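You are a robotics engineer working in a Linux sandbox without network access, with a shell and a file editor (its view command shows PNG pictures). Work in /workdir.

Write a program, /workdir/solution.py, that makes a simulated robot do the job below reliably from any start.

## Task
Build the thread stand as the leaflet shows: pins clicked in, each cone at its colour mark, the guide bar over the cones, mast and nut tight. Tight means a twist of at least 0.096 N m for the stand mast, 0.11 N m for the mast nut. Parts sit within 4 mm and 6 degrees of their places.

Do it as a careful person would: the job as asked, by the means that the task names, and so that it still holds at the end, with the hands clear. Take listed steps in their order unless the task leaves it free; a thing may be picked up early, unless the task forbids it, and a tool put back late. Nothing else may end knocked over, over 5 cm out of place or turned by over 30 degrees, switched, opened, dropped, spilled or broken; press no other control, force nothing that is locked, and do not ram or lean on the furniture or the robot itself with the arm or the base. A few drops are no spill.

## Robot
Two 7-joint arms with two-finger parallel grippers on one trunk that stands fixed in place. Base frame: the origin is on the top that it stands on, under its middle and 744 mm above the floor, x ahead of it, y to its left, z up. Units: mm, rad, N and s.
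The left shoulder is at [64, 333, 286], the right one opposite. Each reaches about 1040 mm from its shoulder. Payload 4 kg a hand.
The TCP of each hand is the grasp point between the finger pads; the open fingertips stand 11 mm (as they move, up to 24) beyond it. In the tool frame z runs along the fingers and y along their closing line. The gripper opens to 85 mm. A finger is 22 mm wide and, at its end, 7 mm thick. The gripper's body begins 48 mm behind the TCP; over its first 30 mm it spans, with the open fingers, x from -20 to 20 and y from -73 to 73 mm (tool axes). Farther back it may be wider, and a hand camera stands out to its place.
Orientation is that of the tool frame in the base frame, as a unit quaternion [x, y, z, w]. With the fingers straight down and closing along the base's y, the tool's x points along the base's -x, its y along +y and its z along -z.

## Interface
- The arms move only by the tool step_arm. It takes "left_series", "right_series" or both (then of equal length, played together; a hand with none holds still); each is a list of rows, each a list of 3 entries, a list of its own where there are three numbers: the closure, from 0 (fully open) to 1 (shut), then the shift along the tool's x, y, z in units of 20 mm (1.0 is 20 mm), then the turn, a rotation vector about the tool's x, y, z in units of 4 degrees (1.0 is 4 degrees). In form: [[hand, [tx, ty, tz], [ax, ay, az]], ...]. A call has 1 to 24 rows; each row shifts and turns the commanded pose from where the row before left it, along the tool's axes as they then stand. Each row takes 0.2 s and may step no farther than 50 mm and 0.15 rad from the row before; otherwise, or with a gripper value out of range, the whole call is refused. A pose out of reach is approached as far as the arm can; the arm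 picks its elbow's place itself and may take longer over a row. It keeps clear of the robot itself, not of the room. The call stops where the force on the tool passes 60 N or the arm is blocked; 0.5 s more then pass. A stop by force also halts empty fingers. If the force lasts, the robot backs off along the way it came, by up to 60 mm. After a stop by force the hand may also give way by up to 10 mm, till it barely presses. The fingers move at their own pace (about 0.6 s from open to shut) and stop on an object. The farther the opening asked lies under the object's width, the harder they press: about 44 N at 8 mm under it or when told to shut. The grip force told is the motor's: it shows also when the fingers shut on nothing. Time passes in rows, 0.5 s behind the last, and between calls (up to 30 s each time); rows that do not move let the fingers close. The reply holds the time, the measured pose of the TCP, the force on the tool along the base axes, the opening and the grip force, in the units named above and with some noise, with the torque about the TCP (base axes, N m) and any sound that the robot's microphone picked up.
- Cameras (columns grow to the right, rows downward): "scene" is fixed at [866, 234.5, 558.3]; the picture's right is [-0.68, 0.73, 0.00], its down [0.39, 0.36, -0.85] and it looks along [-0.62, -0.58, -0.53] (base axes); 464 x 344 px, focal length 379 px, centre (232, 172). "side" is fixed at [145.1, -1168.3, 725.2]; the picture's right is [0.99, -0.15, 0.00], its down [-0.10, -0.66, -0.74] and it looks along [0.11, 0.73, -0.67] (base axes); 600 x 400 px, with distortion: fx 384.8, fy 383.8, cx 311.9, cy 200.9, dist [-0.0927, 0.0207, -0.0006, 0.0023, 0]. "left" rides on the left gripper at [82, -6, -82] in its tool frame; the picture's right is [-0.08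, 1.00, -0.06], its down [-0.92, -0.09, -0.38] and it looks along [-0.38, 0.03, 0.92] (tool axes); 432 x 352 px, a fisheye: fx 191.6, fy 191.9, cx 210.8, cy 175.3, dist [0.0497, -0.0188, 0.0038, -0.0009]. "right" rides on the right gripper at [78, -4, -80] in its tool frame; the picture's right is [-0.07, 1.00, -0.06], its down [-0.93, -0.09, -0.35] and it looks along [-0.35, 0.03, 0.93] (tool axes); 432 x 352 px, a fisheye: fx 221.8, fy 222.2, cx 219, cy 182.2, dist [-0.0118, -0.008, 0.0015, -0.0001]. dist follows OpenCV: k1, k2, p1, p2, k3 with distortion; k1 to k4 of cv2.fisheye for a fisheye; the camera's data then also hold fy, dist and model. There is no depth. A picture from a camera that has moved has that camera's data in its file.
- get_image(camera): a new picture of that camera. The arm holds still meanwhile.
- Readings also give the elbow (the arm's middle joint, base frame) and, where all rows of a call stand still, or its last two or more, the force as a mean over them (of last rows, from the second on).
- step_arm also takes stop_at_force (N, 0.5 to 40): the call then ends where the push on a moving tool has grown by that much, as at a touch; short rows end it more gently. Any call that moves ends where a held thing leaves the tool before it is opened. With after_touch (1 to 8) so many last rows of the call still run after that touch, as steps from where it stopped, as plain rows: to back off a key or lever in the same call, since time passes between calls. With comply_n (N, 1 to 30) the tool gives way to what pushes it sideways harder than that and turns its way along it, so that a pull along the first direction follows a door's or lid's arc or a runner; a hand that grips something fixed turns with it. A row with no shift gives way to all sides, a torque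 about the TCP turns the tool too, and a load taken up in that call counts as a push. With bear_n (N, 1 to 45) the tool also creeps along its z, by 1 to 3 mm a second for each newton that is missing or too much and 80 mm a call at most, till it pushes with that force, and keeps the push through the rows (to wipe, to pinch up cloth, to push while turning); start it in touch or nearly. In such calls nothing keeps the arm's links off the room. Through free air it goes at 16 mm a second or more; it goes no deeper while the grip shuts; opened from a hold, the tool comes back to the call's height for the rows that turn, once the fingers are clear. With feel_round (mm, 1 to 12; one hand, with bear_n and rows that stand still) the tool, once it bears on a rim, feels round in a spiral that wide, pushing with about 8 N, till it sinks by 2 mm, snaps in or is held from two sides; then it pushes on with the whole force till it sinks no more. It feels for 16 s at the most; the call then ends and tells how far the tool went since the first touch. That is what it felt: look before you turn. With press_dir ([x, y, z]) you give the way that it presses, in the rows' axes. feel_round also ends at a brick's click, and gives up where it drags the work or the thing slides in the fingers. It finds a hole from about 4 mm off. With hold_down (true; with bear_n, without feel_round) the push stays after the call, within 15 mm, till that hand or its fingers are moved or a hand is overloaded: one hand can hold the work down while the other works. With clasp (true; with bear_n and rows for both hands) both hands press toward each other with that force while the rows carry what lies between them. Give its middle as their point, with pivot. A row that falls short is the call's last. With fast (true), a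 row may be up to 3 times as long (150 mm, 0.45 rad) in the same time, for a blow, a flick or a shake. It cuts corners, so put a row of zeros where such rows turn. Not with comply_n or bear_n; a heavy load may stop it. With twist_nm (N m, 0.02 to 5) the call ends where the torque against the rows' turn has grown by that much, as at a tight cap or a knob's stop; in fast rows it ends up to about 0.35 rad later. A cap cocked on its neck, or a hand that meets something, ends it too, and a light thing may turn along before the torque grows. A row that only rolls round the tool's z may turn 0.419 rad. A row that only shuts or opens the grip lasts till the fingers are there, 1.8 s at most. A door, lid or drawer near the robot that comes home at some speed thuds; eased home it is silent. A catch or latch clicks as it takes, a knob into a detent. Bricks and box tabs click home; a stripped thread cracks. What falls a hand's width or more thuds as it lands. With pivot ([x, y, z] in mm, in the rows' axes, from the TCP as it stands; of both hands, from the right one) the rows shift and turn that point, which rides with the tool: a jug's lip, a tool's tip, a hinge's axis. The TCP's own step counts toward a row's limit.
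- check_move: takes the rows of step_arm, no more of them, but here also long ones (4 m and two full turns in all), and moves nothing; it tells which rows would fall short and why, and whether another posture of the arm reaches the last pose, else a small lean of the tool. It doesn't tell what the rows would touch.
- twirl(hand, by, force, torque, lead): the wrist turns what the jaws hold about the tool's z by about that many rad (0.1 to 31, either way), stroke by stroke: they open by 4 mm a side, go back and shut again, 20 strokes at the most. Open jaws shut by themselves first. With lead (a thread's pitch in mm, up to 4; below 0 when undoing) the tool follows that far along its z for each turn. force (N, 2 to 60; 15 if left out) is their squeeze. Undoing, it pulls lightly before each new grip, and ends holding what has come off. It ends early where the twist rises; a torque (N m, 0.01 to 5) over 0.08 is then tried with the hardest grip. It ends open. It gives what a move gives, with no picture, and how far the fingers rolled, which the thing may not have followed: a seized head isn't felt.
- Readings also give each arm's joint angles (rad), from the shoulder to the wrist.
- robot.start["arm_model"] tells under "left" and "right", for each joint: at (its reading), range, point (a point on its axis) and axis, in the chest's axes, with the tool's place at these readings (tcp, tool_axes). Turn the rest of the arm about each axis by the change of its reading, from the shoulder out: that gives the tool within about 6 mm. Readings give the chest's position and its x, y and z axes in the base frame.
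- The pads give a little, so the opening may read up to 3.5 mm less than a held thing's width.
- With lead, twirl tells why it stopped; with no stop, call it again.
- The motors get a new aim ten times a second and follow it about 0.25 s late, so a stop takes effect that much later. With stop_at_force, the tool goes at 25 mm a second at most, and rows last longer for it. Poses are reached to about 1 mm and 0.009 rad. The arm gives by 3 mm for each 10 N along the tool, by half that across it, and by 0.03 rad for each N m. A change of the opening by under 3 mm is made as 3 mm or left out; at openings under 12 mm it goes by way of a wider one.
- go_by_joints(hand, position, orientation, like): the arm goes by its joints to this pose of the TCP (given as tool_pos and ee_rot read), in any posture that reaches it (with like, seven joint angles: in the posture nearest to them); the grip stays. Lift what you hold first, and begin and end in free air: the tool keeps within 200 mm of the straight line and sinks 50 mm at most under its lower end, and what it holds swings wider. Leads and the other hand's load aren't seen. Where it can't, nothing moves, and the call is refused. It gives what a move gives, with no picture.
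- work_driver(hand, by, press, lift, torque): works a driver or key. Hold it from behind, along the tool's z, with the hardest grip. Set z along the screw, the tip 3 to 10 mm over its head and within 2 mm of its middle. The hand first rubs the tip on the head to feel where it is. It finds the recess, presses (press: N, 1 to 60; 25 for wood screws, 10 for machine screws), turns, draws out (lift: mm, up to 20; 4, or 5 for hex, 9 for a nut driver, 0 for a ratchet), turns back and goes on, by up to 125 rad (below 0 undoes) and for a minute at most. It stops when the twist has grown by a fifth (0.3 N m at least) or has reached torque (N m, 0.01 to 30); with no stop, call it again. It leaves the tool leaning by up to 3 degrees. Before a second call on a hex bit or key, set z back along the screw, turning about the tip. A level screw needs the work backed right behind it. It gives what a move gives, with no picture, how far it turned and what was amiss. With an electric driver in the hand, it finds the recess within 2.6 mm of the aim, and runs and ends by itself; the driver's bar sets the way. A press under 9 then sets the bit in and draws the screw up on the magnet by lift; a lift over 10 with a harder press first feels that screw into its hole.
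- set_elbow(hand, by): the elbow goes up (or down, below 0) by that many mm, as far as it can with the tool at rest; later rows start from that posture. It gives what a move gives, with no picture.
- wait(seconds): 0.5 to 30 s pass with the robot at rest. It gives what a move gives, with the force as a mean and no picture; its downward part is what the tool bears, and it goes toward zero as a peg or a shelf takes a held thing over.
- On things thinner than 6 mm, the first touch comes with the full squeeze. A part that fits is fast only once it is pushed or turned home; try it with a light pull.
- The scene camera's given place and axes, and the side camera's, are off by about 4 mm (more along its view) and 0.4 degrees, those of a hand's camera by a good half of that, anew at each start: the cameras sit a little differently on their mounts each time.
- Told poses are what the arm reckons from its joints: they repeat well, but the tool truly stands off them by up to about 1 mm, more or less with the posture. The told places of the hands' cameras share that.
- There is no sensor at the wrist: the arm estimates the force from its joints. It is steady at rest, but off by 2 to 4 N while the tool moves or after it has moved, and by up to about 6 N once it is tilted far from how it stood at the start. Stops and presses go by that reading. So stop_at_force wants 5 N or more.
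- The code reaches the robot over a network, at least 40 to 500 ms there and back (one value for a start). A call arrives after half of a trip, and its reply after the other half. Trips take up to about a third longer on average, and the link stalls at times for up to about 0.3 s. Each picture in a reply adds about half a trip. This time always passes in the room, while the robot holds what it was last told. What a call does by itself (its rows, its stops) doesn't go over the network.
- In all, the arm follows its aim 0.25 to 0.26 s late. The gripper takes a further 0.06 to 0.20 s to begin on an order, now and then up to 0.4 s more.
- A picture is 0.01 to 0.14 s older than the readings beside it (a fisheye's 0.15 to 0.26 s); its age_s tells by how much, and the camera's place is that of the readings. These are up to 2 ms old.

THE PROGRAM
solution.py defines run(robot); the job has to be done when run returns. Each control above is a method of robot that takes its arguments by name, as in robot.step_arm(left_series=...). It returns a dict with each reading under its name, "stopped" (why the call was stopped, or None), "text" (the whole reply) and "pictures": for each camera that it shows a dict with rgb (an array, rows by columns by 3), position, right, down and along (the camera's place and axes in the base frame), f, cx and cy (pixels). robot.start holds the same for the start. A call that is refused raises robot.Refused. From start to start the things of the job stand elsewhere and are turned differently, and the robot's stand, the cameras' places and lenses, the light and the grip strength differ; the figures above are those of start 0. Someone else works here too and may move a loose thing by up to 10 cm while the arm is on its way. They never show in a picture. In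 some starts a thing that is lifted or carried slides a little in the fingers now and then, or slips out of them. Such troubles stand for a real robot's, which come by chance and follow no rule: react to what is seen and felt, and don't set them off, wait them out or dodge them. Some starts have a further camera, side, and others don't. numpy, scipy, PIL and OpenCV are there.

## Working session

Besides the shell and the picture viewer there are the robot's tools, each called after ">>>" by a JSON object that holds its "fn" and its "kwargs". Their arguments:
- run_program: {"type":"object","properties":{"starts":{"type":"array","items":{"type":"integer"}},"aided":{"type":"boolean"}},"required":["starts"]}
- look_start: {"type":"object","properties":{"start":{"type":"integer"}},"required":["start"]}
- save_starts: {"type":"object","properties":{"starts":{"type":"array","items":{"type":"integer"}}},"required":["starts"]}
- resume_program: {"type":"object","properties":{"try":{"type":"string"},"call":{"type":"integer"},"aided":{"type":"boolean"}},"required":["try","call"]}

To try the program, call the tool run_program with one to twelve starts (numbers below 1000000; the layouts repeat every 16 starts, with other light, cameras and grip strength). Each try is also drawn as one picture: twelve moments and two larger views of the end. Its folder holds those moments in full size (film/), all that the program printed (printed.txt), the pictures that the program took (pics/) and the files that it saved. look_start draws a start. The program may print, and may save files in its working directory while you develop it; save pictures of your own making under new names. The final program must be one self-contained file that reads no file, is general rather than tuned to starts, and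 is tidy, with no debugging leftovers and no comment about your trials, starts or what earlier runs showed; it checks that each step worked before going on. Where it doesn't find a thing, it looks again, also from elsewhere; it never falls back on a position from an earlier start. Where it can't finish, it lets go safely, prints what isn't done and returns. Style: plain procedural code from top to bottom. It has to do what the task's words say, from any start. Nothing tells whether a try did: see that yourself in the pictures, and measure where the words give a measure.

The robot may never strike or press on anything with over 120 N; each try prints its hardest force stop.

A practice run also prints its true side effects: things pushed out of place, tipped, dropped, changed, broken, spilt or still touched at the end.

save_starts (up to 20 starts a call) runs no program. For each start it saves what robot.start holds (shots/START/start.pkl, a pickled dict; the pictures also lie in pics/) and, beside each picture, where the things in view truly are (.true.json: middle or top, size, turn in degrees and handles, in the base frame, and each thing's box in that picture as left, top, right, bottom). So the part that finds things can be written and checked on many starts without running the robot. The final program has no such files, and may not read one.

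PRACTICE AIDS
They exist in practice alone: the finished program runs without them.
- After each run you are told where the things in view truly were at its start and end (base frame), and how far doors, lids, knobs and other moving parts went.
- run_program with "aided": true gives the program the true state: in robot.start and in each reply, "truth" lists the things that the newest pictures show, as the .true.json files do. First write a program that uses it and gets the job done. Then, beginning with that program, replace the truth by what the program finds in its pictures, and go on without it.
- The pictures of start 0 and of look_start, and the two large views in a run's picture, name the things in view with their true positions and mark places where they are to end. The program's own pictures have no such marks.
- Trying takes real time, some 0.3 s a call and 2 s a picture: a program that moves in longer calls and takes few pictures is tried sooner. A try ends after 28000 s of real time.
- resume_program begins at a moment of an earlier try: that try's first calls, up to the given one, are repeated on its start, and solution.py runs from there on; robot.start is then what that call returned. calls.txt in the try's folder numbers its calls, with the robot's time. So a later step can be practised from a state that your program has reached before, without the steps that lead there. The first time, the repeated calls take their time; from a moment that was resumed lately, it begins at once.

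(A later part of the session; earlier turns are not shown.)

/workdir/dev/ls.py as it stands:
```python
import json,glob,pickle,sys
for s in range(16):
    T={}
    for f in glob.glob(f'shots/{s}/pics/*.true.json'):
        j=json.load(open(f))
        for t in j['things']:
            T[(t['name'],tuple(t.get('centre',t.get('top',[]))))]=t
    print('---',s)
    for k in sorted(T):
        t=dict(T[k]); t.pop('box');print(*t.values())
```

View /workdir/dev/scene.png

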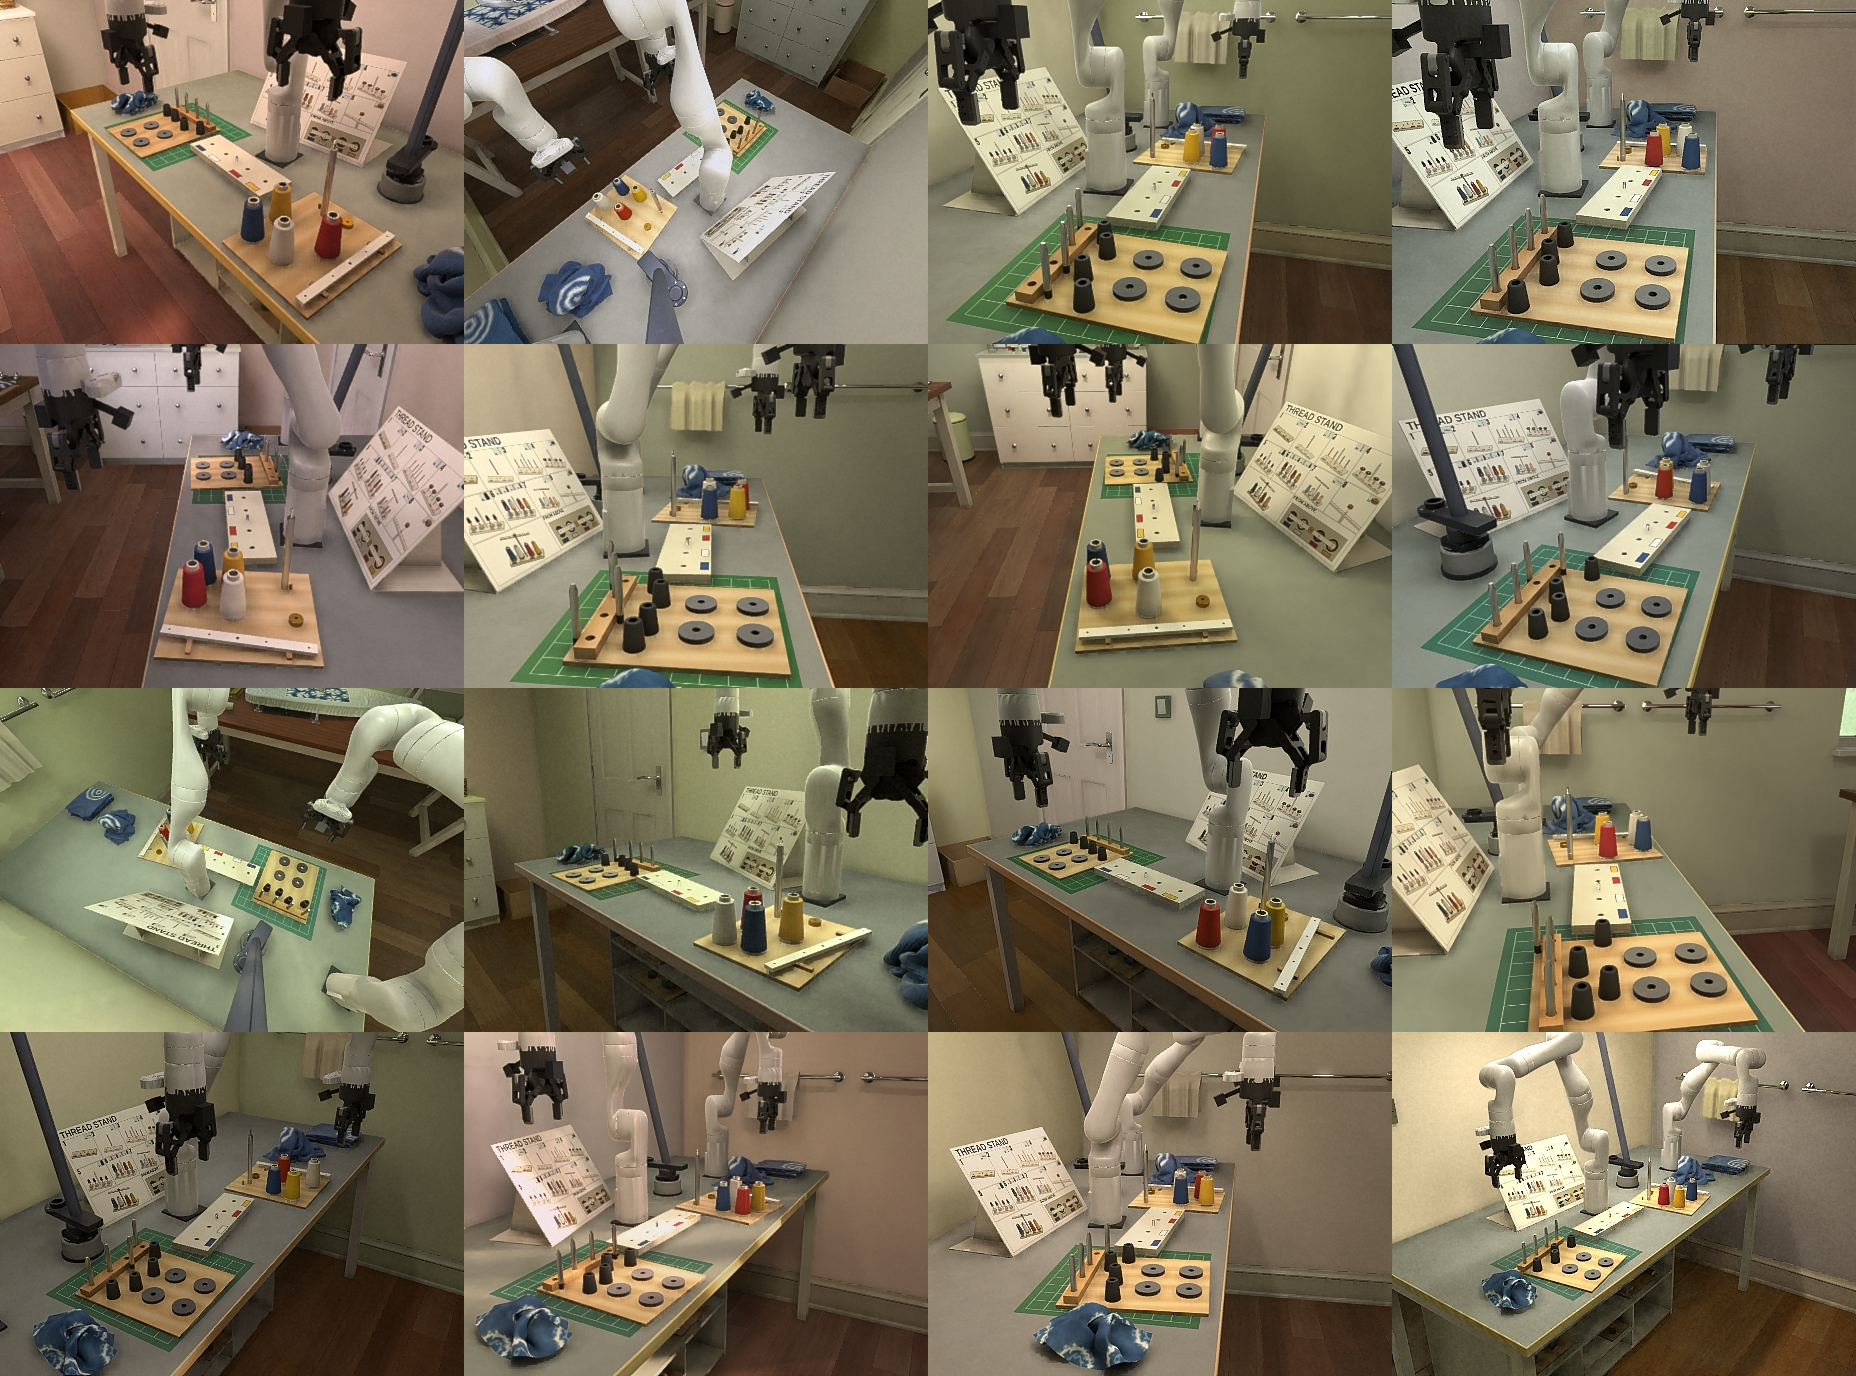

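View /workdir/dev/side.png

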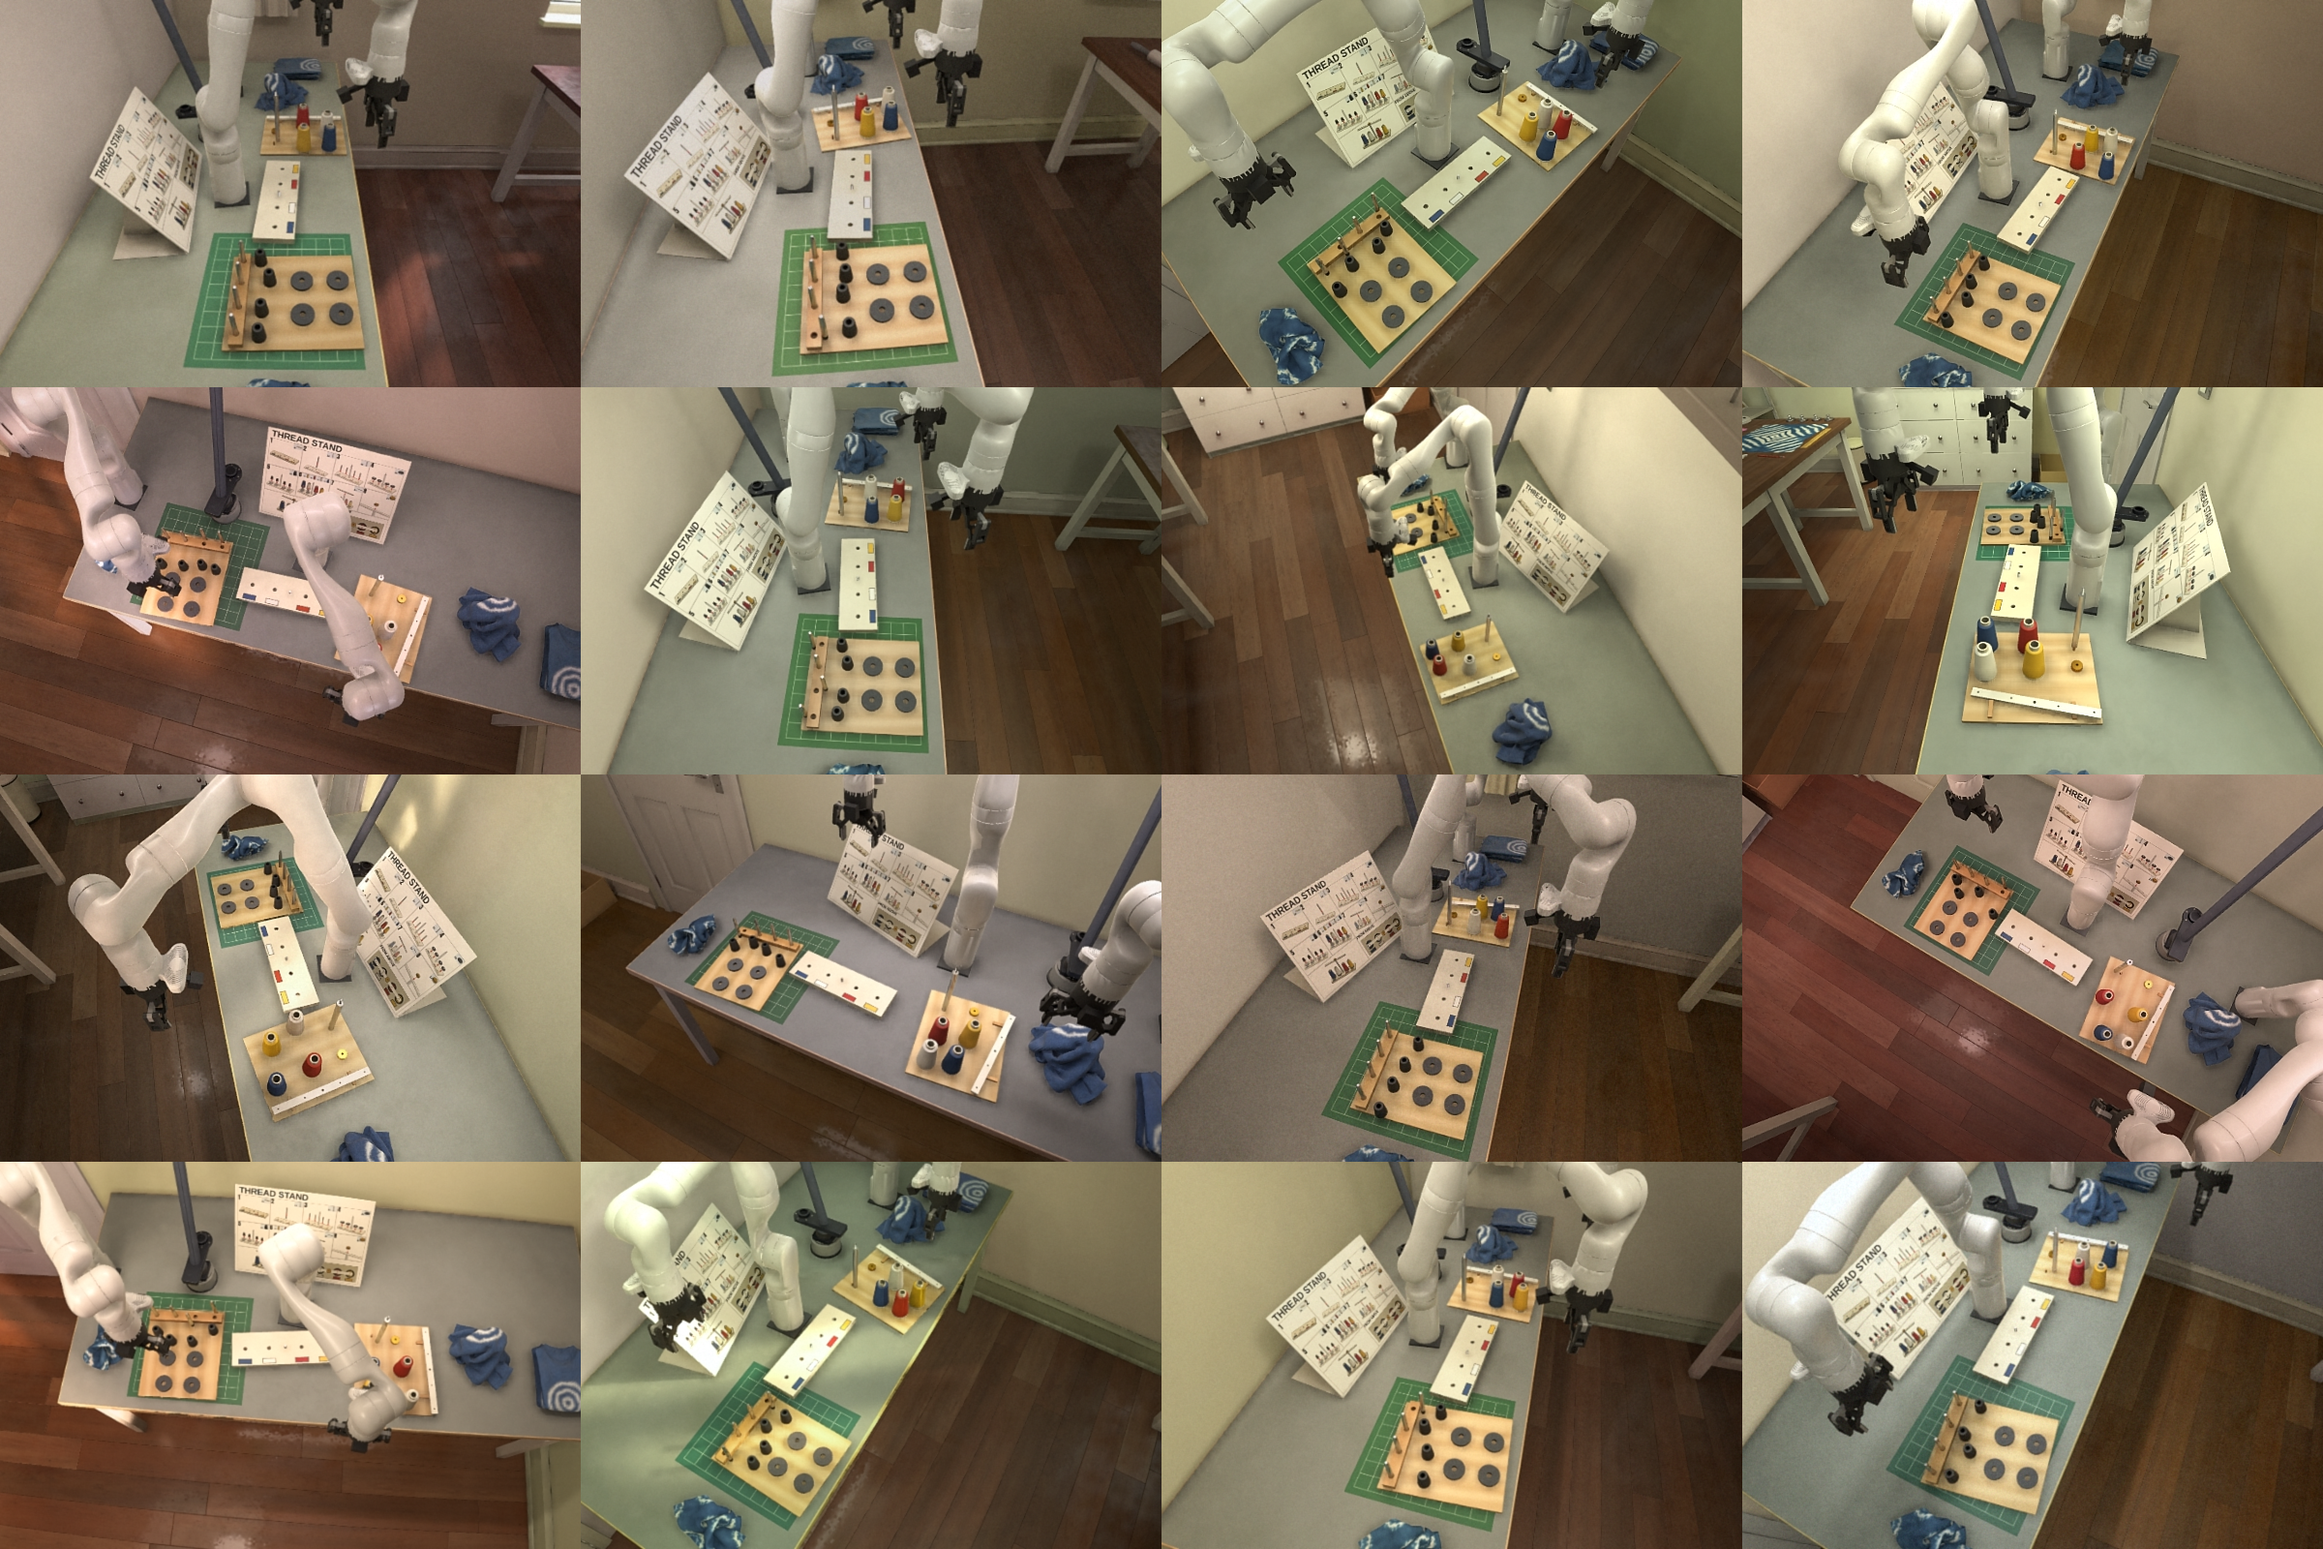

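View /workdir/dev/a.png

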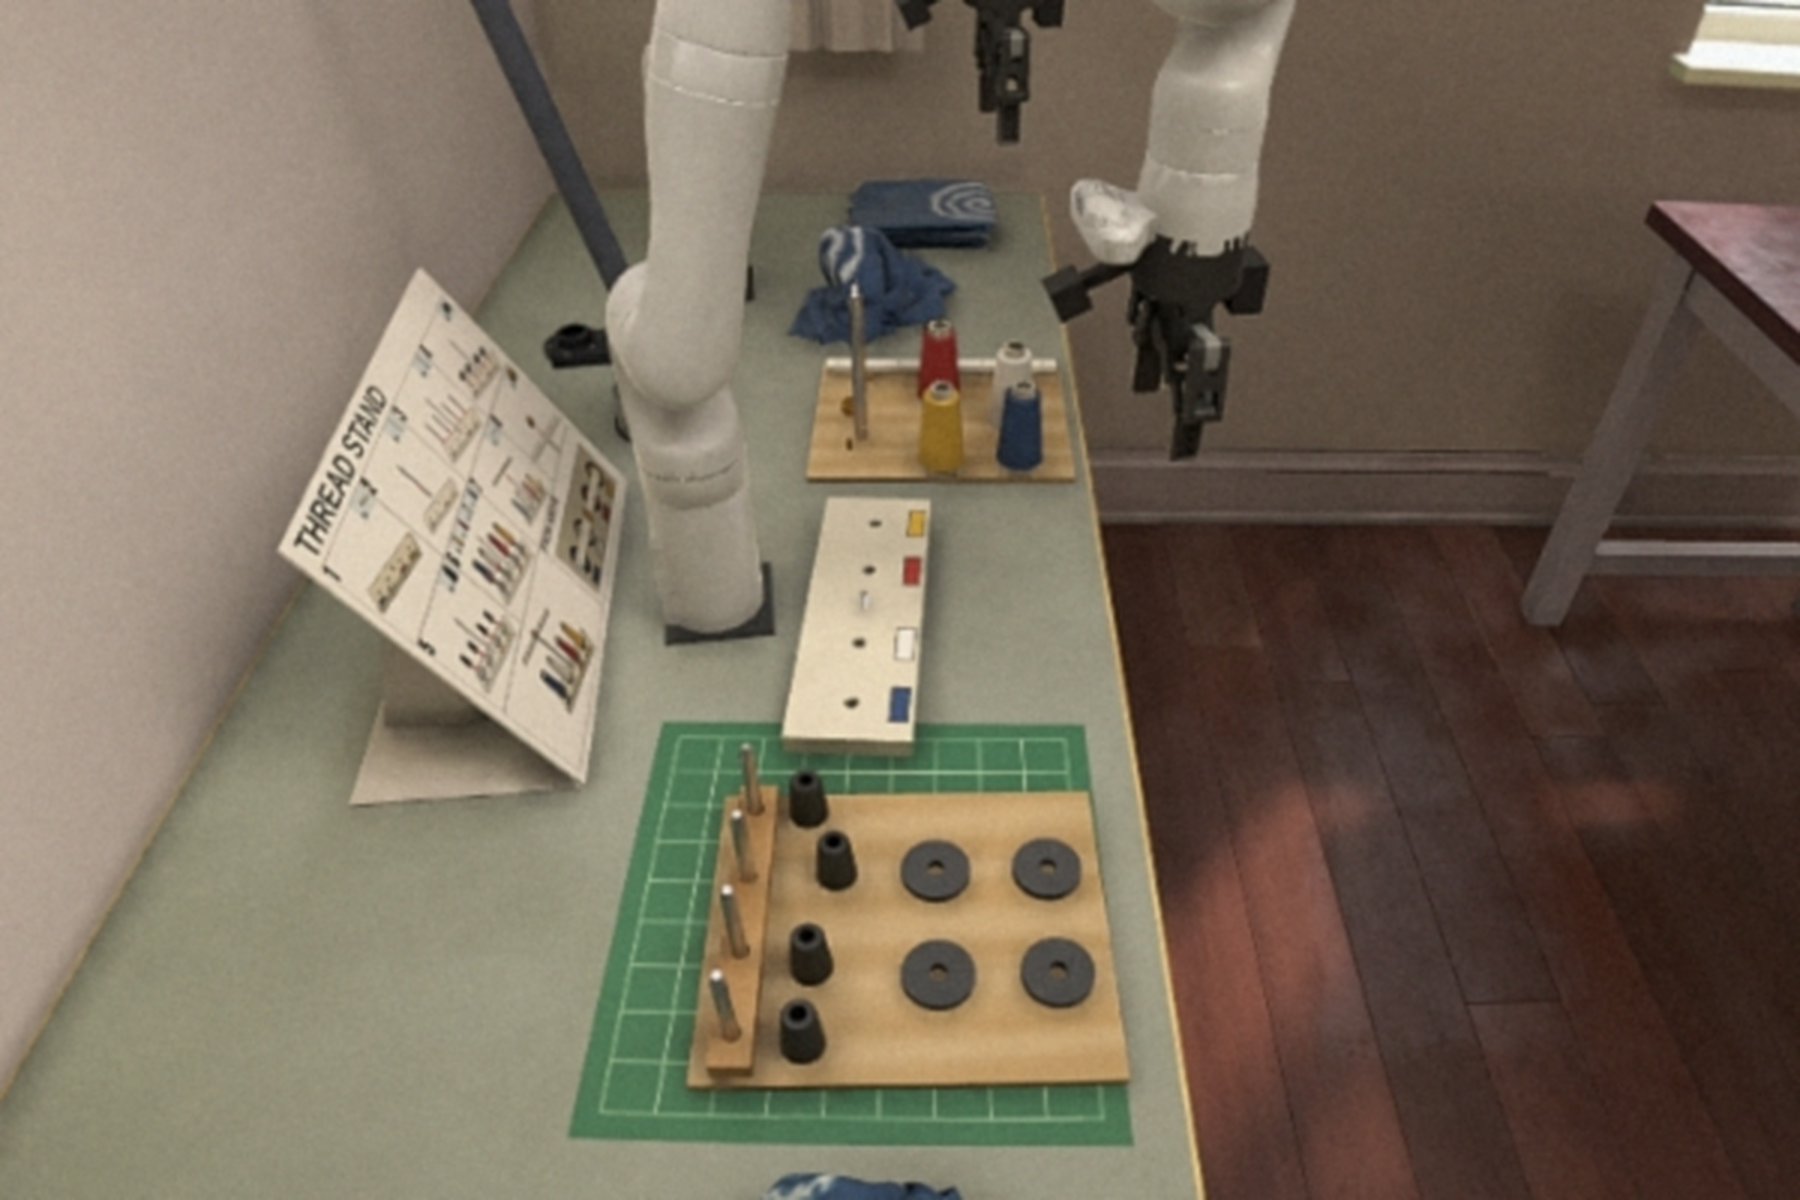

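View /workdir/dev/b.png

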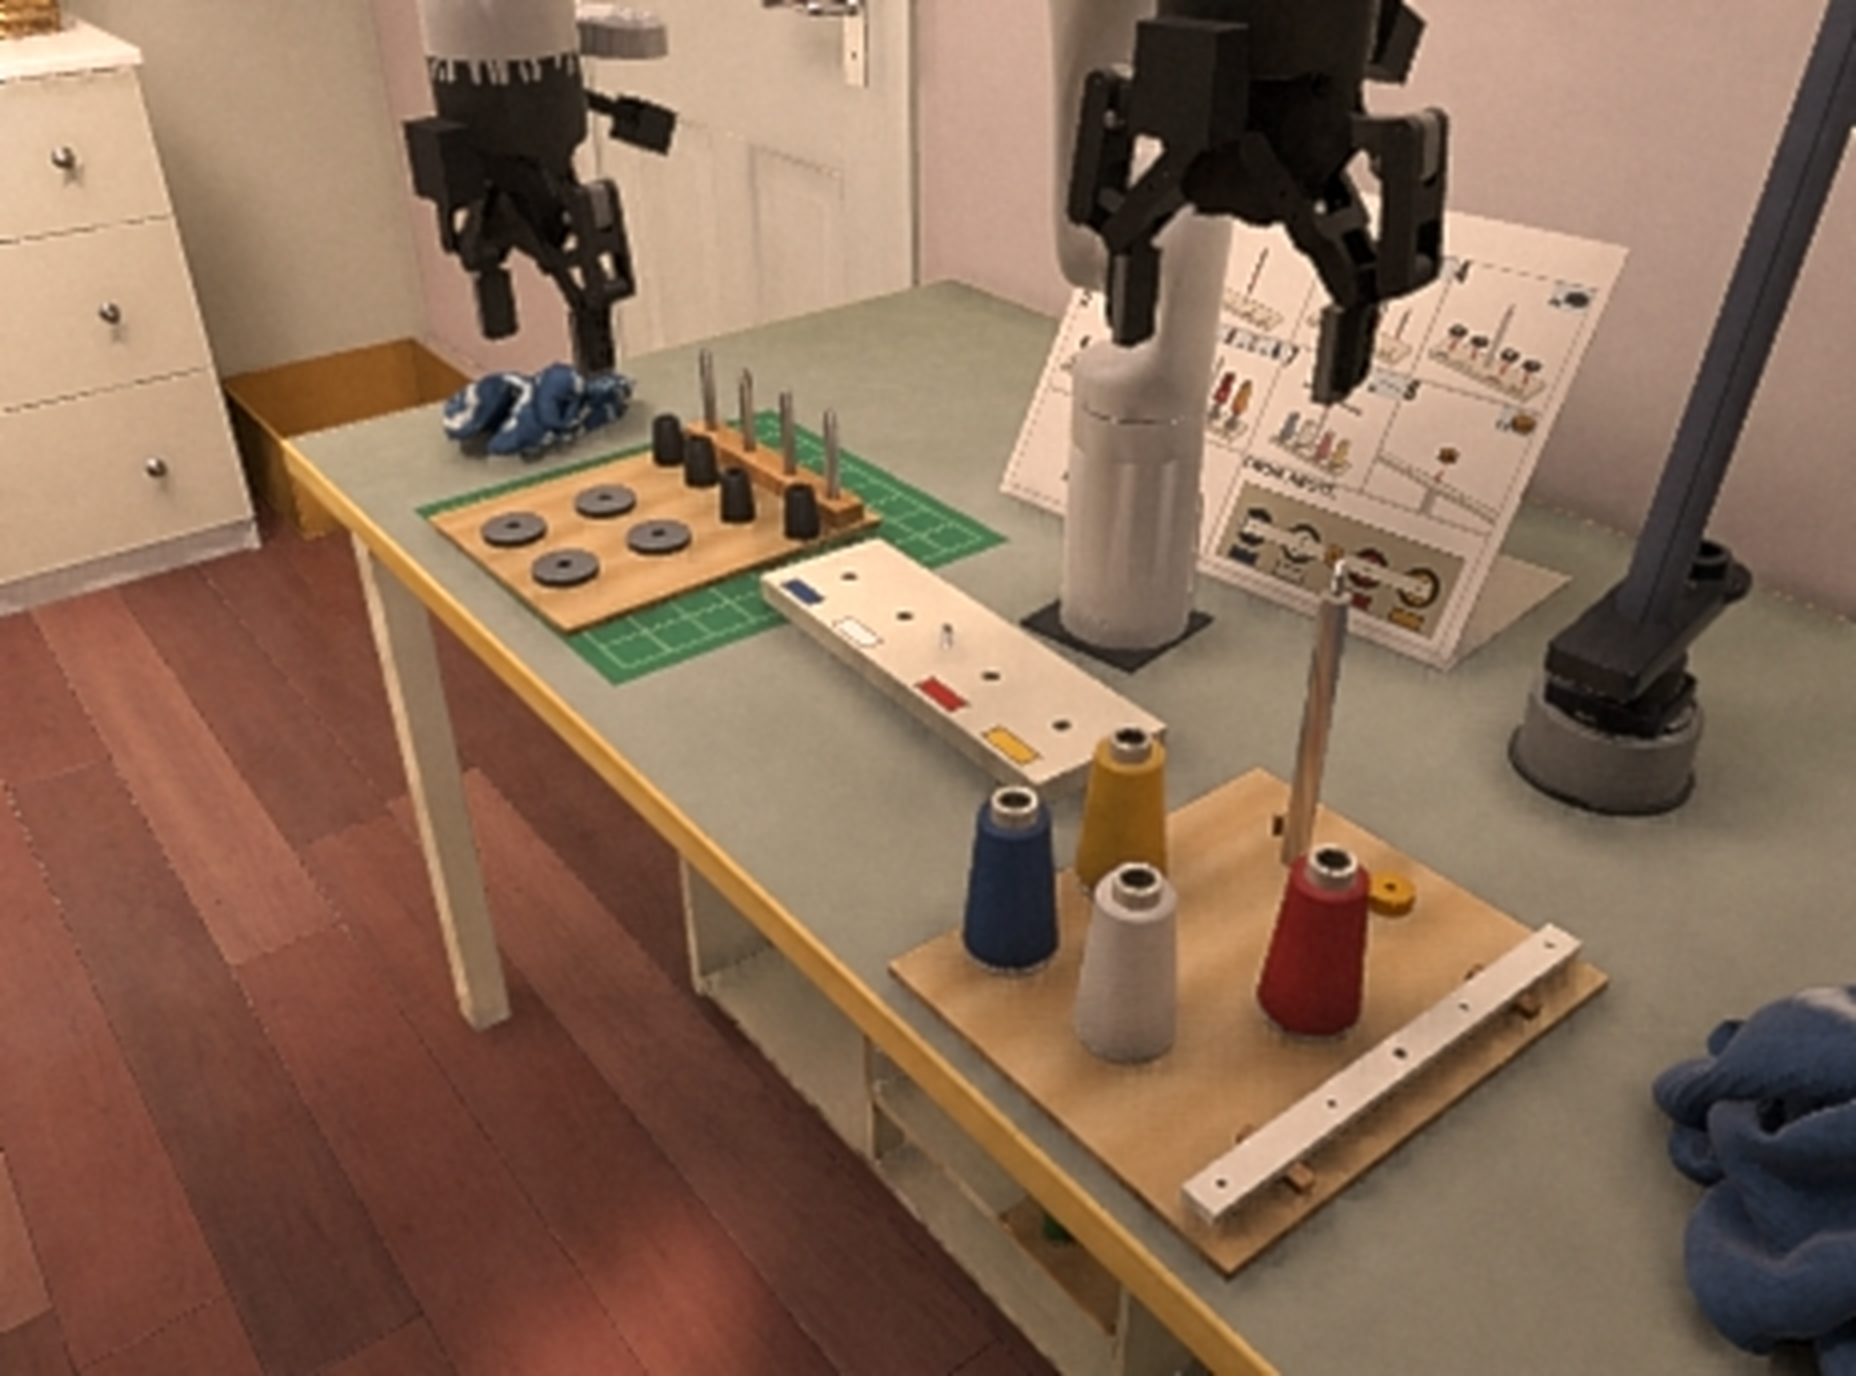

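```bash
cd /workdir; sed -i "s/t.pop('box')/t.pop('box',0)/" dev/ls.py; python3 dev/ls.py > dev/ls.txt; head -45 dev/ls.txt; grep -E "^---|base|mast|bar" dev/ls.txt; python3 -c "
import pickle
for s in range(16):
  d=pickle.load(open(f'shots/{s}/start.pkl','rb'))
  print(s,d['left_tool_pos'],d['right_tool_pos'],d['left_ee_rot'],d['arm_model']['left']['point'][0],d['arm_model']['right']['point'][0],d['chest position'],d['pictures']['left']['f'],d['pictures']['right']['f'],(d['pictures']['left']['position']-d['left_tool_pos']).round(),(d['pictures']['right']['position']-d['right_tool_pos']).round(),d['pictures']['left']['along'].round(2),d['pictures']['right']['along'].round(2))
"
```

```text
--- 0
blue thread cone [389.0, -156.0, 53.0] [52.0, 49.0, 96.0] 165.0 0 [5.0, 101.0]
cone holder [113.0, -791.0, 25.0] [32.0, 32.0, 40.0] -56.0 0 [5.0, 45.0]
cone holder [123.0, -735.0, 25.0] [32.0, 32.0, 40.0] 39.0 0 [5.0, 45.0]
cone holder [132.0, -599.0, 25.0] [32.0, 32.0, 40.0] 152.0 0 [5.0, 45.0]
cone holder [148.0, -660.0, 25.0] [32.0, 32.0, 40.0] -100.0 0 [5.0, 45.0]
felt pad [210.0, -756.0, 9.0] [52.0, 52.0, 9.0] -97.0 0 [5.0, 14.0]
felt pad [221.0, -670.0, 9.0] [52.0, 52.0, 9.0] -97.0 0 [5.0, 14.0]
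felt pad [292.0, -767.0, 9.0] [52.0, 52.0, 9.0] -97.0 0 [5.0, 14.0]
felt pad [303.0, -681.0, 9.0] [52.0, 52.0, 9.0] -97.0 0 [5.0, 14.0]
red thread cone [323.0, -15.0, 53.0] [52.0, 49.0, 96.0] 61.0 0 [5.0, 101.0]
spool pin [68.0, -787.0, 51.0] [12.0, 12.0, 91.0] 146.0 0 [5.0, 96.0]
spool pin [76.0, -726.0, 51.0] [12.0, 12.0, 91.0] 17.0 0 [5.0, 96.0]
thread guide bar [333.0, 40.0, 16.0] [275.0, 19.0, 8.0] 171.0 0 [13.0, 20.0]
thread stand base [198.0, -378.0, 15.0] [327.0, 106.0, 37.0] 79.0 0 [-4.0, 34.0]
white thread cone [397.0, -74.0, 53.0] [52.0, 49.0, 96.0] 42.0 0 [5.0, 101.0]
yellow thread cone [305.0, -147.0, 53.0] [52.0, 49.0, 96.0] -117.0 0 [5.0, 101.0]
--- 1
blue thread cone [363.0, -108.0, 52.0] [53.0, 50.0, 98.0] 142.0 0 [3.0, 101.0]
cone holder [191.0, -716.0, 24.0] [32.0, 32.0, 41.0] 67.0 0 [3.0, 44.0]
cone holder [192.0, -607.0, 24.0] [32.0, 32.0, 41.0] 75.0 0 [3.0, 44.0]
cone holder [198.0, -668.0, 24.0] [32.0, 32.0, 41.0] 148.0 0 [3.0, 44.0]
cone holder [202.0, -794.0, 24.0] [32.0, 32.0, 41.0] -68.0 0 [3.0, 44.0]
felt pad [270.0, -667.0, 7.0] [53.0, 53.0, 9.0] -90.0 0 [3.0, 12.0]
felt pad [271.0, -756.0, 7.0] [53.0, 53.0, 9.0] -90.0 0 [3.0, 12.0]
felt pad [354.0, -667.0, 7.0] [53.0, 53.0, 9.0] -90.0 0 [3.0, 12.0]
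felt pad [355.0, -755.0, 7.0] [53.0, 53.0, 9.0] -90.0 0 [3.0, 12.0]
red thread cone [272.0, -49.0, 52.0] [53.0, 50.0, 98.0] 10.0 0 [3.0, 101.0]
spool pin [131.0, -744.0, 50.0] [12.0, 12.0, 93.0] 0.0 0 [3.0, 96.0]
spool pin [153.0, -805.0, 50.0] [12.0, 12.0, 93.0] -179.0 0 [3.0, 96.0]
thread guide bar [244.0, 27.0, 15.0] [280.0, 20.0, 8.0] -167.0 0 [11.0, 19.0]
thread stand base [223.0, -400.0, 13.0] [333.0, 108.0, 38.0] 86.0 0 [-6.0, 32.0]
white thread cone [366.0, -18.0, 52.0] [53.0, 50.0, 98.0] 10.0 0 [3.0, 101.0]
yellow thread cone [285.0, -139.0, 52.0] [53.0, 50.0, 98.0] 44.0 0 [3.0, 101.0]
--- 2
blue thread cone [325.0, -149.0, 50.0] [52.0, 49.0, 96.0] -99.0 0 [2.0, 98.0]
cone holder [142.0, -615.0, 22.0] [32.0, 32.0, 40.0] 103.0 0 [2.0, 43.0]
cone holder [145.0, -738.0, 22.0] [32.0, 32.0, 40.0] 75.0 0 [2.0, 43.0]
cone holder [160.0, -662.0, 22.0] [32.0, 32.0, 40.0] 12.0 0 [2.0, 43.0]
cone holder [169.0, -802.0, 22.0] [32.0, 32.0, 40.0] -99.0 0 [2.0, 43.0]
felt pad [224.0, -755.0, 6.0] [52.0, 52.0, 9.0] -97.0 0 [2.0, 11.0]
felt pad [235.0, -669.0, 6.0] [52.0, 52.0, 9.0] -97.0 0 [2.0, 11.0]
felt pad [306.0, -765.0, 6.0] [52.0, 52.0, 9.0] -97.0 0 [2.0, 11.0]
felt pad [317.0, -679.0, 6.0] [52.0, 52.0, 9.0] -97.0 0 [2.0, 11.0]
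red thread cone [319.0, -51.0, 50.0] [52.0, 49.0, 96.0] -175.0 0 [2.0, 98.0]
--- 0
thread guide bar [333.0, 40.0, 16.0] [275.0, 19.0, 8.0] 171.0 0 [13.0, 20.0]
thread stand base [198.0, -378.0, 15.0] [327.0, 106.0, 37.0] 79.0 0 [-4.0, 34.0]
--- 1
thread guide bar [244.0, 27.0, 15.0] [280.0, 20.0, 8.0] -167.0 0 [11.0, 19.0]
thread stand base [223.0, -400.0, 13.0] [333.0, 108.0, 38.0] 86.0 0 [-6.0, 32.0]
--- 2
thread guide bar [265.0, 44.0, 14.0] [275.0, 19.0, 8.0] -8.0 0 [10.0, 17.0]
thread stand base [187.0, -379.0, 12.0] [327.0, 106.0, 38.0] 85.0 0 [-7.0, 31.0]
--- 3
thread guide bar [291.0, 4.0, 13.0] [272.0, 19.0, 8.0] -5.0 0 [9.0, 17.0]
thread stand base [213.0, -370.0, 12.0] [323.0, 104.0, 37.0] 78.0 0 [-7.0, 30.0]
--- 4
thread guide bar [191.0, 696.0, 18.0] [268.0, 19.0, 7.0] -4.0 0 [14.0, 22.0]
thread stand base [197.0, 309.0, 16.0] [318.0, 103.0, 36.0] 98.0 0 [-2.0, 35.0]
--- 5
thread guide bar [342.0, 49.0, 12.0] [281.0, 20.0, 8.0] 159.0 0 [8.0, 16.0]
thread stand base [200.0, -376.0, 11.0] [334.0, 108.0, 38.0] 80.0 0 [-8.0, 30.0]
--- 6
thread guide bar [167.0, 768.0, 11.0] [268.0, 19.0, 8.0] -169.0 0 [8.0, 15.0]
thread stand base [222.0, 341.0, 10.0] [319.0, 103.0, 37.0] 100.0 0 [-8.0, 28.0]
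--- 7
thread guide bar [122.0, 683.0, 9.0] [274.0, 19.0, 8.0] 1.0 2 [0.0, 17.0]
thread stand base [248.0, 299.0, 10.0] [325.0, 105.0, 37.0] 96.0 0 [-9.0, 29.0]
--- 8
thread guide bar [143.0, 713.0, 19.0] [281.0, 20.0, 8.0] 19.0 0 [15.0, 23.0]
thread stand base [214.0, 307.0, 17.0] [334.0, 108.0, 38.0] 102.0 0 [-2.0, 36.0]
--- 9
thread guide bar [345.0, -155.0, 10.0] [266.0, 19.0, 7.0] 170.0 0 [7.0, 14.0]
thread stand base [303.0, -620.0, 9.0] [316.0, 102.0, 36.0] 85.0 0 [-9.0, 27.0]
--- 10
thread guide bar [230.0, -35.0, 16.0] [265.0, 19.0, 7.0] 11.0 0 [13.0, 20.0]
thread stand base [207.0, -474.0, 15.0] [315.0, 102.0, 36.0] 92.0 0 [-3.0, 33.0]
--- 11
thread guide bar [271.0, 47.0, 16.0] [277.0, 19.0, 8.0] -3.0 0 [12.0, 20.0]
thread stand base [217.0, -393.0, 15.0] [329.0, 106.0, 38.0] 85.0 0 [-4.0, 34.0]
--- 12
thread guide bar [186.0, 778.0, 14.0] [277.0, 19.0, 8.0] 12.0 0 [10.0, 18.0]
thread stand base [198.0, 324.0, 13.0] [330.0, 107.0, 38.0] 103.0 0 [-6.0, 32.0]
--- 13
thread guide bar [292.0, 37.0, 13.0] [271.0, 19.0, 8.0] -15.0 0 [9.0, 17.0]
thread stand base [183.0, -395.0, 12.0] [322.0, 104.0, 37.0] 86.0 0 [-7.0, 30.0]
--- 14
thread guide bar [291.0, 16.0, 14.0] [286.0, 20.0, 8.0] 170.0 0 [10.0, 18.0]
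thread stand base [208.0, -412.0, 12.0] [340.0, 110.0, 39.0] 78.0 0 [-7.0, 32.0]
--- 15
thread guide bar [251.0, 33.0, 13.0] [272.0, 19.0, 8.0] 7.0 0 [9.0, 17.0]
thread stand base [168.0, -394.0, 12.0] [323.0, 104.0, 37.0] 87.0 0 [-7.0, 30.0]
0 [368.6, -72.1, 350.8] [418.7, -477.4, 270.6] [0.0, 1.0, 0.0, -0.001] [60.0, 330.0, -128.3] [60.0, -330.0, -128.3] [0.0, -0.1, 285.8] 191.6 221.8 [-81.  -7.  82.] [-78.  -4.  80.] [ 0.38  0.03 -0.92] [ 0.35  0.03 -0.93]
1 [375.3, -26.2, 274.0] [430.7, -455.5, 295.5] [0.0, 1.0, 0.0, 0.001] [60.0, 330.0, -128.3] [60.0, -330.0, -128.3] [-0.0, 0.1, 285.8] 197.9 200.2 [-79.  -2.  87.] [-76.   4.  83.] [ 0.45  0.04 -0.89] [ 0.43 -0.   -0.9 ]
2 [376.0, -7.9, 244.8] [65.0, -801.1, 285.9] [0.0, 1.0, 0.0, 0.0] [60.0, 330.0, -128.3] [60.0, -330.0, -128.3] [0.1, 0.1, 285.8] 188.0 182.3 [-80.  -2.  84.] [-79.   4.  82.] [ 0.36 -0.03 -0.93] [ 0.41  0.01 -0.91]
3 [376.2, -4.1, 276.0] [64.5, -801.0, 258.2] [0.0, 1.0, 0.0, 0.0] [60.0, 330.0, -128.3] [60.0, -330.0, -128.3] [0.0, -0.1, 285.9] 208.2 202.7 [-82.  -2.  84.] [-80.  -4.  79.] [ 0.5   0.   -0.87] [ 0.48  0.03 -0.88]
4 [467.5, 569.1, 256.4] [375.8, 18.7, 287.2] [0.0, 1.0, 0.0, 0.0] [60.0, 330.0, -128.3] [60.0, -330.0, -128.3] [0.1, 0.0, 285.6] 203.2 212.7 [-78.   0.  81.] [-76.  -0.  84.] [ 0.49  0.06 -0.87] [ 0.48  0.05 -0.88]
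5 [451.1, -89.5, 253.5] [422.0, -486.2, 309.5] [0.0, 1.0, 0.0, 0.0] [60.0, 330.0, -128.3] [60.0, -330.0, -128.3] [0.0, -0.1, 285.9] 196.1 205.8 [-75.  -4.  81.] [-75.  -3.  83.] [ 0.48  0.05 -0.87] [ 0.48  0.01 -0.88]
6 [401.6, 447.5, 312.3] [370.0, 66.4, 249.0] [0.0, 1.0, -0.001, 0.0] [60.0, 330.0, -128.3] [60.0, -330.0, -128.3] [-0.1, -0.1, 285.7] 207.0 207.0 [-76.   5.  85.] [-74.   1.  83.] [ 0.48 -0.01 -0.88] [ 0.47  0.02 -0.88]
7 [452.9, 496.6, 302.2] [374.8, 30.3, 300.2] [-0.001, 1.0, 0.001, 0.0] [60.0, 330.0, -128.3] [60.0, -330.0, -128.3] [0.0, -0.1, 285.8] 188.5 207.3 [-79.  -2.  87.] [-78.   5.  86.] [ 0.4   0.04 -0.92] [ 0.36 -0.02 -0.93]
8 [485.4, 570.5, 293.9] [376.0, 24.2, 315.1] [0.0, 1.0, 0.0, 0.0] [60.0, 330.0, -128.3] [60.0, -330.0, -128.3] [-0.0, 0.1, 285.9] 209.9 187.4 [-79.   5.  83.] [-81.   1.  82.] [ 0.49  0.03 -0.87] [ 0.49 -0.05 -0.87]
9 [371.8, -57.2, 236.7] [62.3, -677.4, 334.6] [0.0, 1.0, 0.0, 0.0] [60.0, 330.0, -128.3] [60.0, -330.0, -128.3] [-0.1, 0.1, 285.6] 200.3 203.8 [-80.  -2.  85.] [-78.   4.  86.] [ 0.46 -0.04 -0.88] [ 0.39 -0.06 -0.92]
10 [369.5, -71.7, 338.7] [478.7, -527.3, 266.8] [0.0, 1.0, 0.0, 0.0] [60.0, 330.0, -128.3] [60.0, -330.0, -128.3] [0.2, -0.1, 285.8] 198.9 207.7 [-81.  -6.  87.] [-81.  -5.  81.] [ 0.4   0.06 -0.92] [ 0.41  0.06 -0.91]
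11 [542.4, -37.7, 327.0] [62.0, -676.3, 330.1] [0.0, 1.0, 0.0, 0.0] [60.0, 330.0, -128.3] [60.0, -330.0, -128.3] [-0.0, 0.1, 285.7] 197.8 200.1 [-80.   1.  82.] [-80.   1.  86.] [ 0.49  0.03 -0.87] [ 0.41 -0.03 -0.91]
12 [473.5, 556.8, 260.2] [375.9, 17.5, 337.7] [0.001, 1.0, 0.0, 0.0] [60.0, 330.0, -128.3] [60.0, -330.0, -128.3] [0.2, 0.1, 285.7] 202.6 196.2 [-82.  -6.  86.] [-81.  -0.  80.] [ 0.39  0.05 -0.92] [ 0.41  0.03 -0.91]
13 [376.4, -8.5, 257.3] [62.1, -676.7, 346.9] [0.0, 1.0, 0.0, 0.001] [60.0, 330.0, -128.3] [60.0, -330.0, -128.3] [0.2, 0.1, 285.7] 209.7 213.1 [-75.  -3.  82.] [-78.   5.  85.] [ 0.41  0.02 -0.91] [ 0.42 -0.02 -0.91]
14 [536.9, -82.0, 297.1] [454.9, -549.1, 275.0] [0.002, 1.0, 0.0, 0.001] [60.0, 330.0, -128.3] [60.0, -330.0, -128.3] [-0.2, 0.0, 285.8] 190.7 208.4 [-82.  -6.  83.] [-77.   4.  85.] [ 0.42  0.02 -0.91] [ 0.45  0.05 -0.89]
15 [542.7, -30.2, 281.4] [64.8, -800.3, 270.3] [0.0, 1.0, 0.0, 0.0] [60.0, 330.0, -128.3] [60.0, -330.0, -128.3] [-0.1, 0.2, 285.8] 202.8 218.2 [-73.  -1.  81.] [-78.  -3.  84.] [ 0.45 -0.03 -0.89] [ 0.38 -0.04 -0.92]
```

```bash
cd /workdir; cat > dev/lib.py <<'E'
import numpy as np
import cv2
from scipy.spatial.transform import Rotation as Rot

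def project(pic, pts):
    p = np.asarray(pts, float) - pic["position"]
    x, y, z = p @ pic["right"], p @ pic["down"], p @ pic["along"]
    k = pic.get("dist")
    if pic.get("model") == "fisheye":
        r = np.hypot(x, y) + 1e-9
        t = np.arctan2(r, z)
        t2 = t * t
        s = t * (1 + t2 * (k[0] + t2 * (k[1] + t2 * (k[2] + t2 * k[3])))) / r
        a, b = x * s, y * s
    else:
        a, b = x / z, y / z
        if k is not None:
            r2 = a * a + b * b
            s = 1 + r2 * (k[0] + r2 * (k[1] + r2 * k[4]))
            a, b = (a * s + 2 * k[2] * a * b + k[3] * (r2 + 2 * a * a),
                    b * s + k[2] * (r2 + 2 * b * b) + 2 * k[3] * a * b)
    return np.stack([pic["cx"] + pic["f"] * a, pic["cy"] + pic.get("fy", pic["f"]) * b], -1)

def rays(pic, px):
    px = np.asarray(px, float)
    K = np.array([[pic["f"], 0, pic["cx"]], [0, pic.get("fy", pic["f"]), pic["cy"]], [0, 0, 1]])
    q = px.reshape(-1, 1, 2)
    if pic.get("model") == "fisheye":
        u = cv2.fisheye.undistortPoints(q, K, np.asarray(pic["dist"], float))
    else:
        u = cv2.undistortPoints(q, K, np.asarray(pic.get("dist", np.zeros(5)), float))
    u = u.reshape(px.shape)
    d = u[..., :1] * pic["right"] + u[..., 1:] * pic["down"] + pic["along"]
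    return d / np.linalg.norm(d, axis=-1, keepdims=True)

def on_plane(pic, px, z):
    d = rays(pic, px)
    return pic["position"] + d * ((z - pic["position"][2]) / d[..., 2:])

def tri(obs):
    A = np.zeros((3, 3)); b = np.zeros(3)
    for pic, px in obs:
        d = rays(pic, px); M = np.eye(3) - np.outer(d, d)
        A += M; b += M @ pic["position"]
    return np.linalg.solve(A, b)
E
python3 -c "
import sys;sys.path.insert(0,'dev')
from lib import *
import pickle
d=pickle.load(open('shots/0/start.pkl','rb'))['pictures']
def t(a,b): print(tri([(d['side'],np.array(a)/3),(d['scene'],np.array(b)/4)]).round(1))
t((855,286),(1342,562)) # mast top
t((860,438),(1297,860)) # mast foot
t((420,268),(1628,248)) # leaflet top right
t((628,485),(1447,668))
print(on_plane(d['side'],np.array([585,785])/3,-4))
d=pickle.load(open('shots/9/start.pkl','rb'))['pictures']
print(on_plane(d['side'],np.array([[838/.98-600,922/.98-800],[932/.98-600,970/.98-800]]),-9))
"
```

```text
[219.5 -85.4 191.8]
[218.4 -82.    0.9]
[-188.1 -115.   261.2]
[ -40.2 -120.5   -3.5]
[ -49.11737686 -545.09454479   -4.        ]
[[  16.02103279 -824.38462962   -9.        ]
 [  93.03731388 -445.38469905   -9.        ]]
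```

```bash
cd /workdir; cat > dev/mot.py <<'E'

import pickle
S = {}
def note(r):
    S["last"] = r
    return r
def pose(h):
    r = S["last"]
    return np.array(r[h + "_tool_pos"]), Rot.from_quat(r[h + "_ee_rot"]).as_matrix()
def rows_to(p0, R0, p1, R1, grip, step=45.0, turn=0.14):
    rv = Rot.from_matrix(R0.T @ R1).as_rotvec()
    n = max(1, int(np.ceil(max(np.linalg.norm(p1 - p0) / step, np.linalg.norm(rv) / turn))))
    rows = []
    for i in range(n):
        R = R0 @ Rot.from_rotvec(rv * i / n).as_matrix()
        rows.append([grip, (R.T @ (p1 - p0) / n / 20).tolist(), (np.degrees(rv) / n / 4).tolist()])
    return rows
def move(robot, h, p, R=None, grip=None, step=45.0, still=0, **kw):
    p0, R0 = pose(h)
    if grip is not None: S[h] = grip
    g = S.get(h, 0.0)
    rows = rows_to(p0, R0, np.array(p, float), R0 if R is None else R, g, step) + [[g, [0,0,0],[0,0,0]]] * still
    for i in range(0, len(rows), 24):
        r = note(robot.step_arm(**{h + "_series": rows[i:i + 24]}, **kw))
        if r["stopped"]: break
    return r
def grip(robot, h, g):
    S[h] = g
    return note(robot.step_arm(**{h + "_series": [[g, [0,0,0],[0,0,0]]]}))
def frame(z, x):
    z = np.array(z, float); z /= np.linalg.norm(z)
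    x = np.array(x, float); x -= z * (x @ z); x /= np.linalg.norm(x)
    return np.stack([x, np.cross(z, x), z], 1)
def jump(robot, h, p, R, like=None):
    kw = {} if like is None else {"like": list(map(float, like))}
    return note(robot.go_by_joints(hand=h, position=list(map(float, p)), orientation=Rot.from_matrix(R).as_quat().tolist(), **kw))
def snap(robot, cam):
    r = note(robot.get_image(camera=cam))
    return r["pictures"][cam]
E
cat > dev/e1.py <<'E'

def run(robot):
    note(robot.start)
    print(robot.start["truth"])
    n = np.array([0.85, -0.17, 0.5]); u = np.array([0.2, 0.98, 0]); v = np.cross(n, u)
    c = np.array([-18, -620, 125.])
    pic = robot.start["pictures"]["right"]
    p0, R0 = pose("right")
    off = R0.T @ (pic["position"] - p0)
    r = move(robot, "right", [300, -680, 350]); print(r["text"], list(r.keys()), list(r["pictures"]))
    R = frame(-n - 0.35 * v * -1, v)
    first = True
    for a, b, d in ((0, 0, 260), (-110, 50, 140), (0, 50, 140), (110, 50, 140), (110, -20, 150), (0, -20, 150), (-110, -20, 150)):
        p = c + u * a + v * b + n * d - R @ off
        try:
            r = jump(robot, "right", p, R) if first else move(robot, "right", p, R)
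            first = False
            print(p, r["text"])
        except robot.Refused as e:
            print("refused", e); continue
        snap(robot, "right")
    print(S["last"]["text"], S["last"].get("truth"))
E
cat dev/lib.py dev/mot.py dev/e1.py > solution.py
```

```text
(no output)
```

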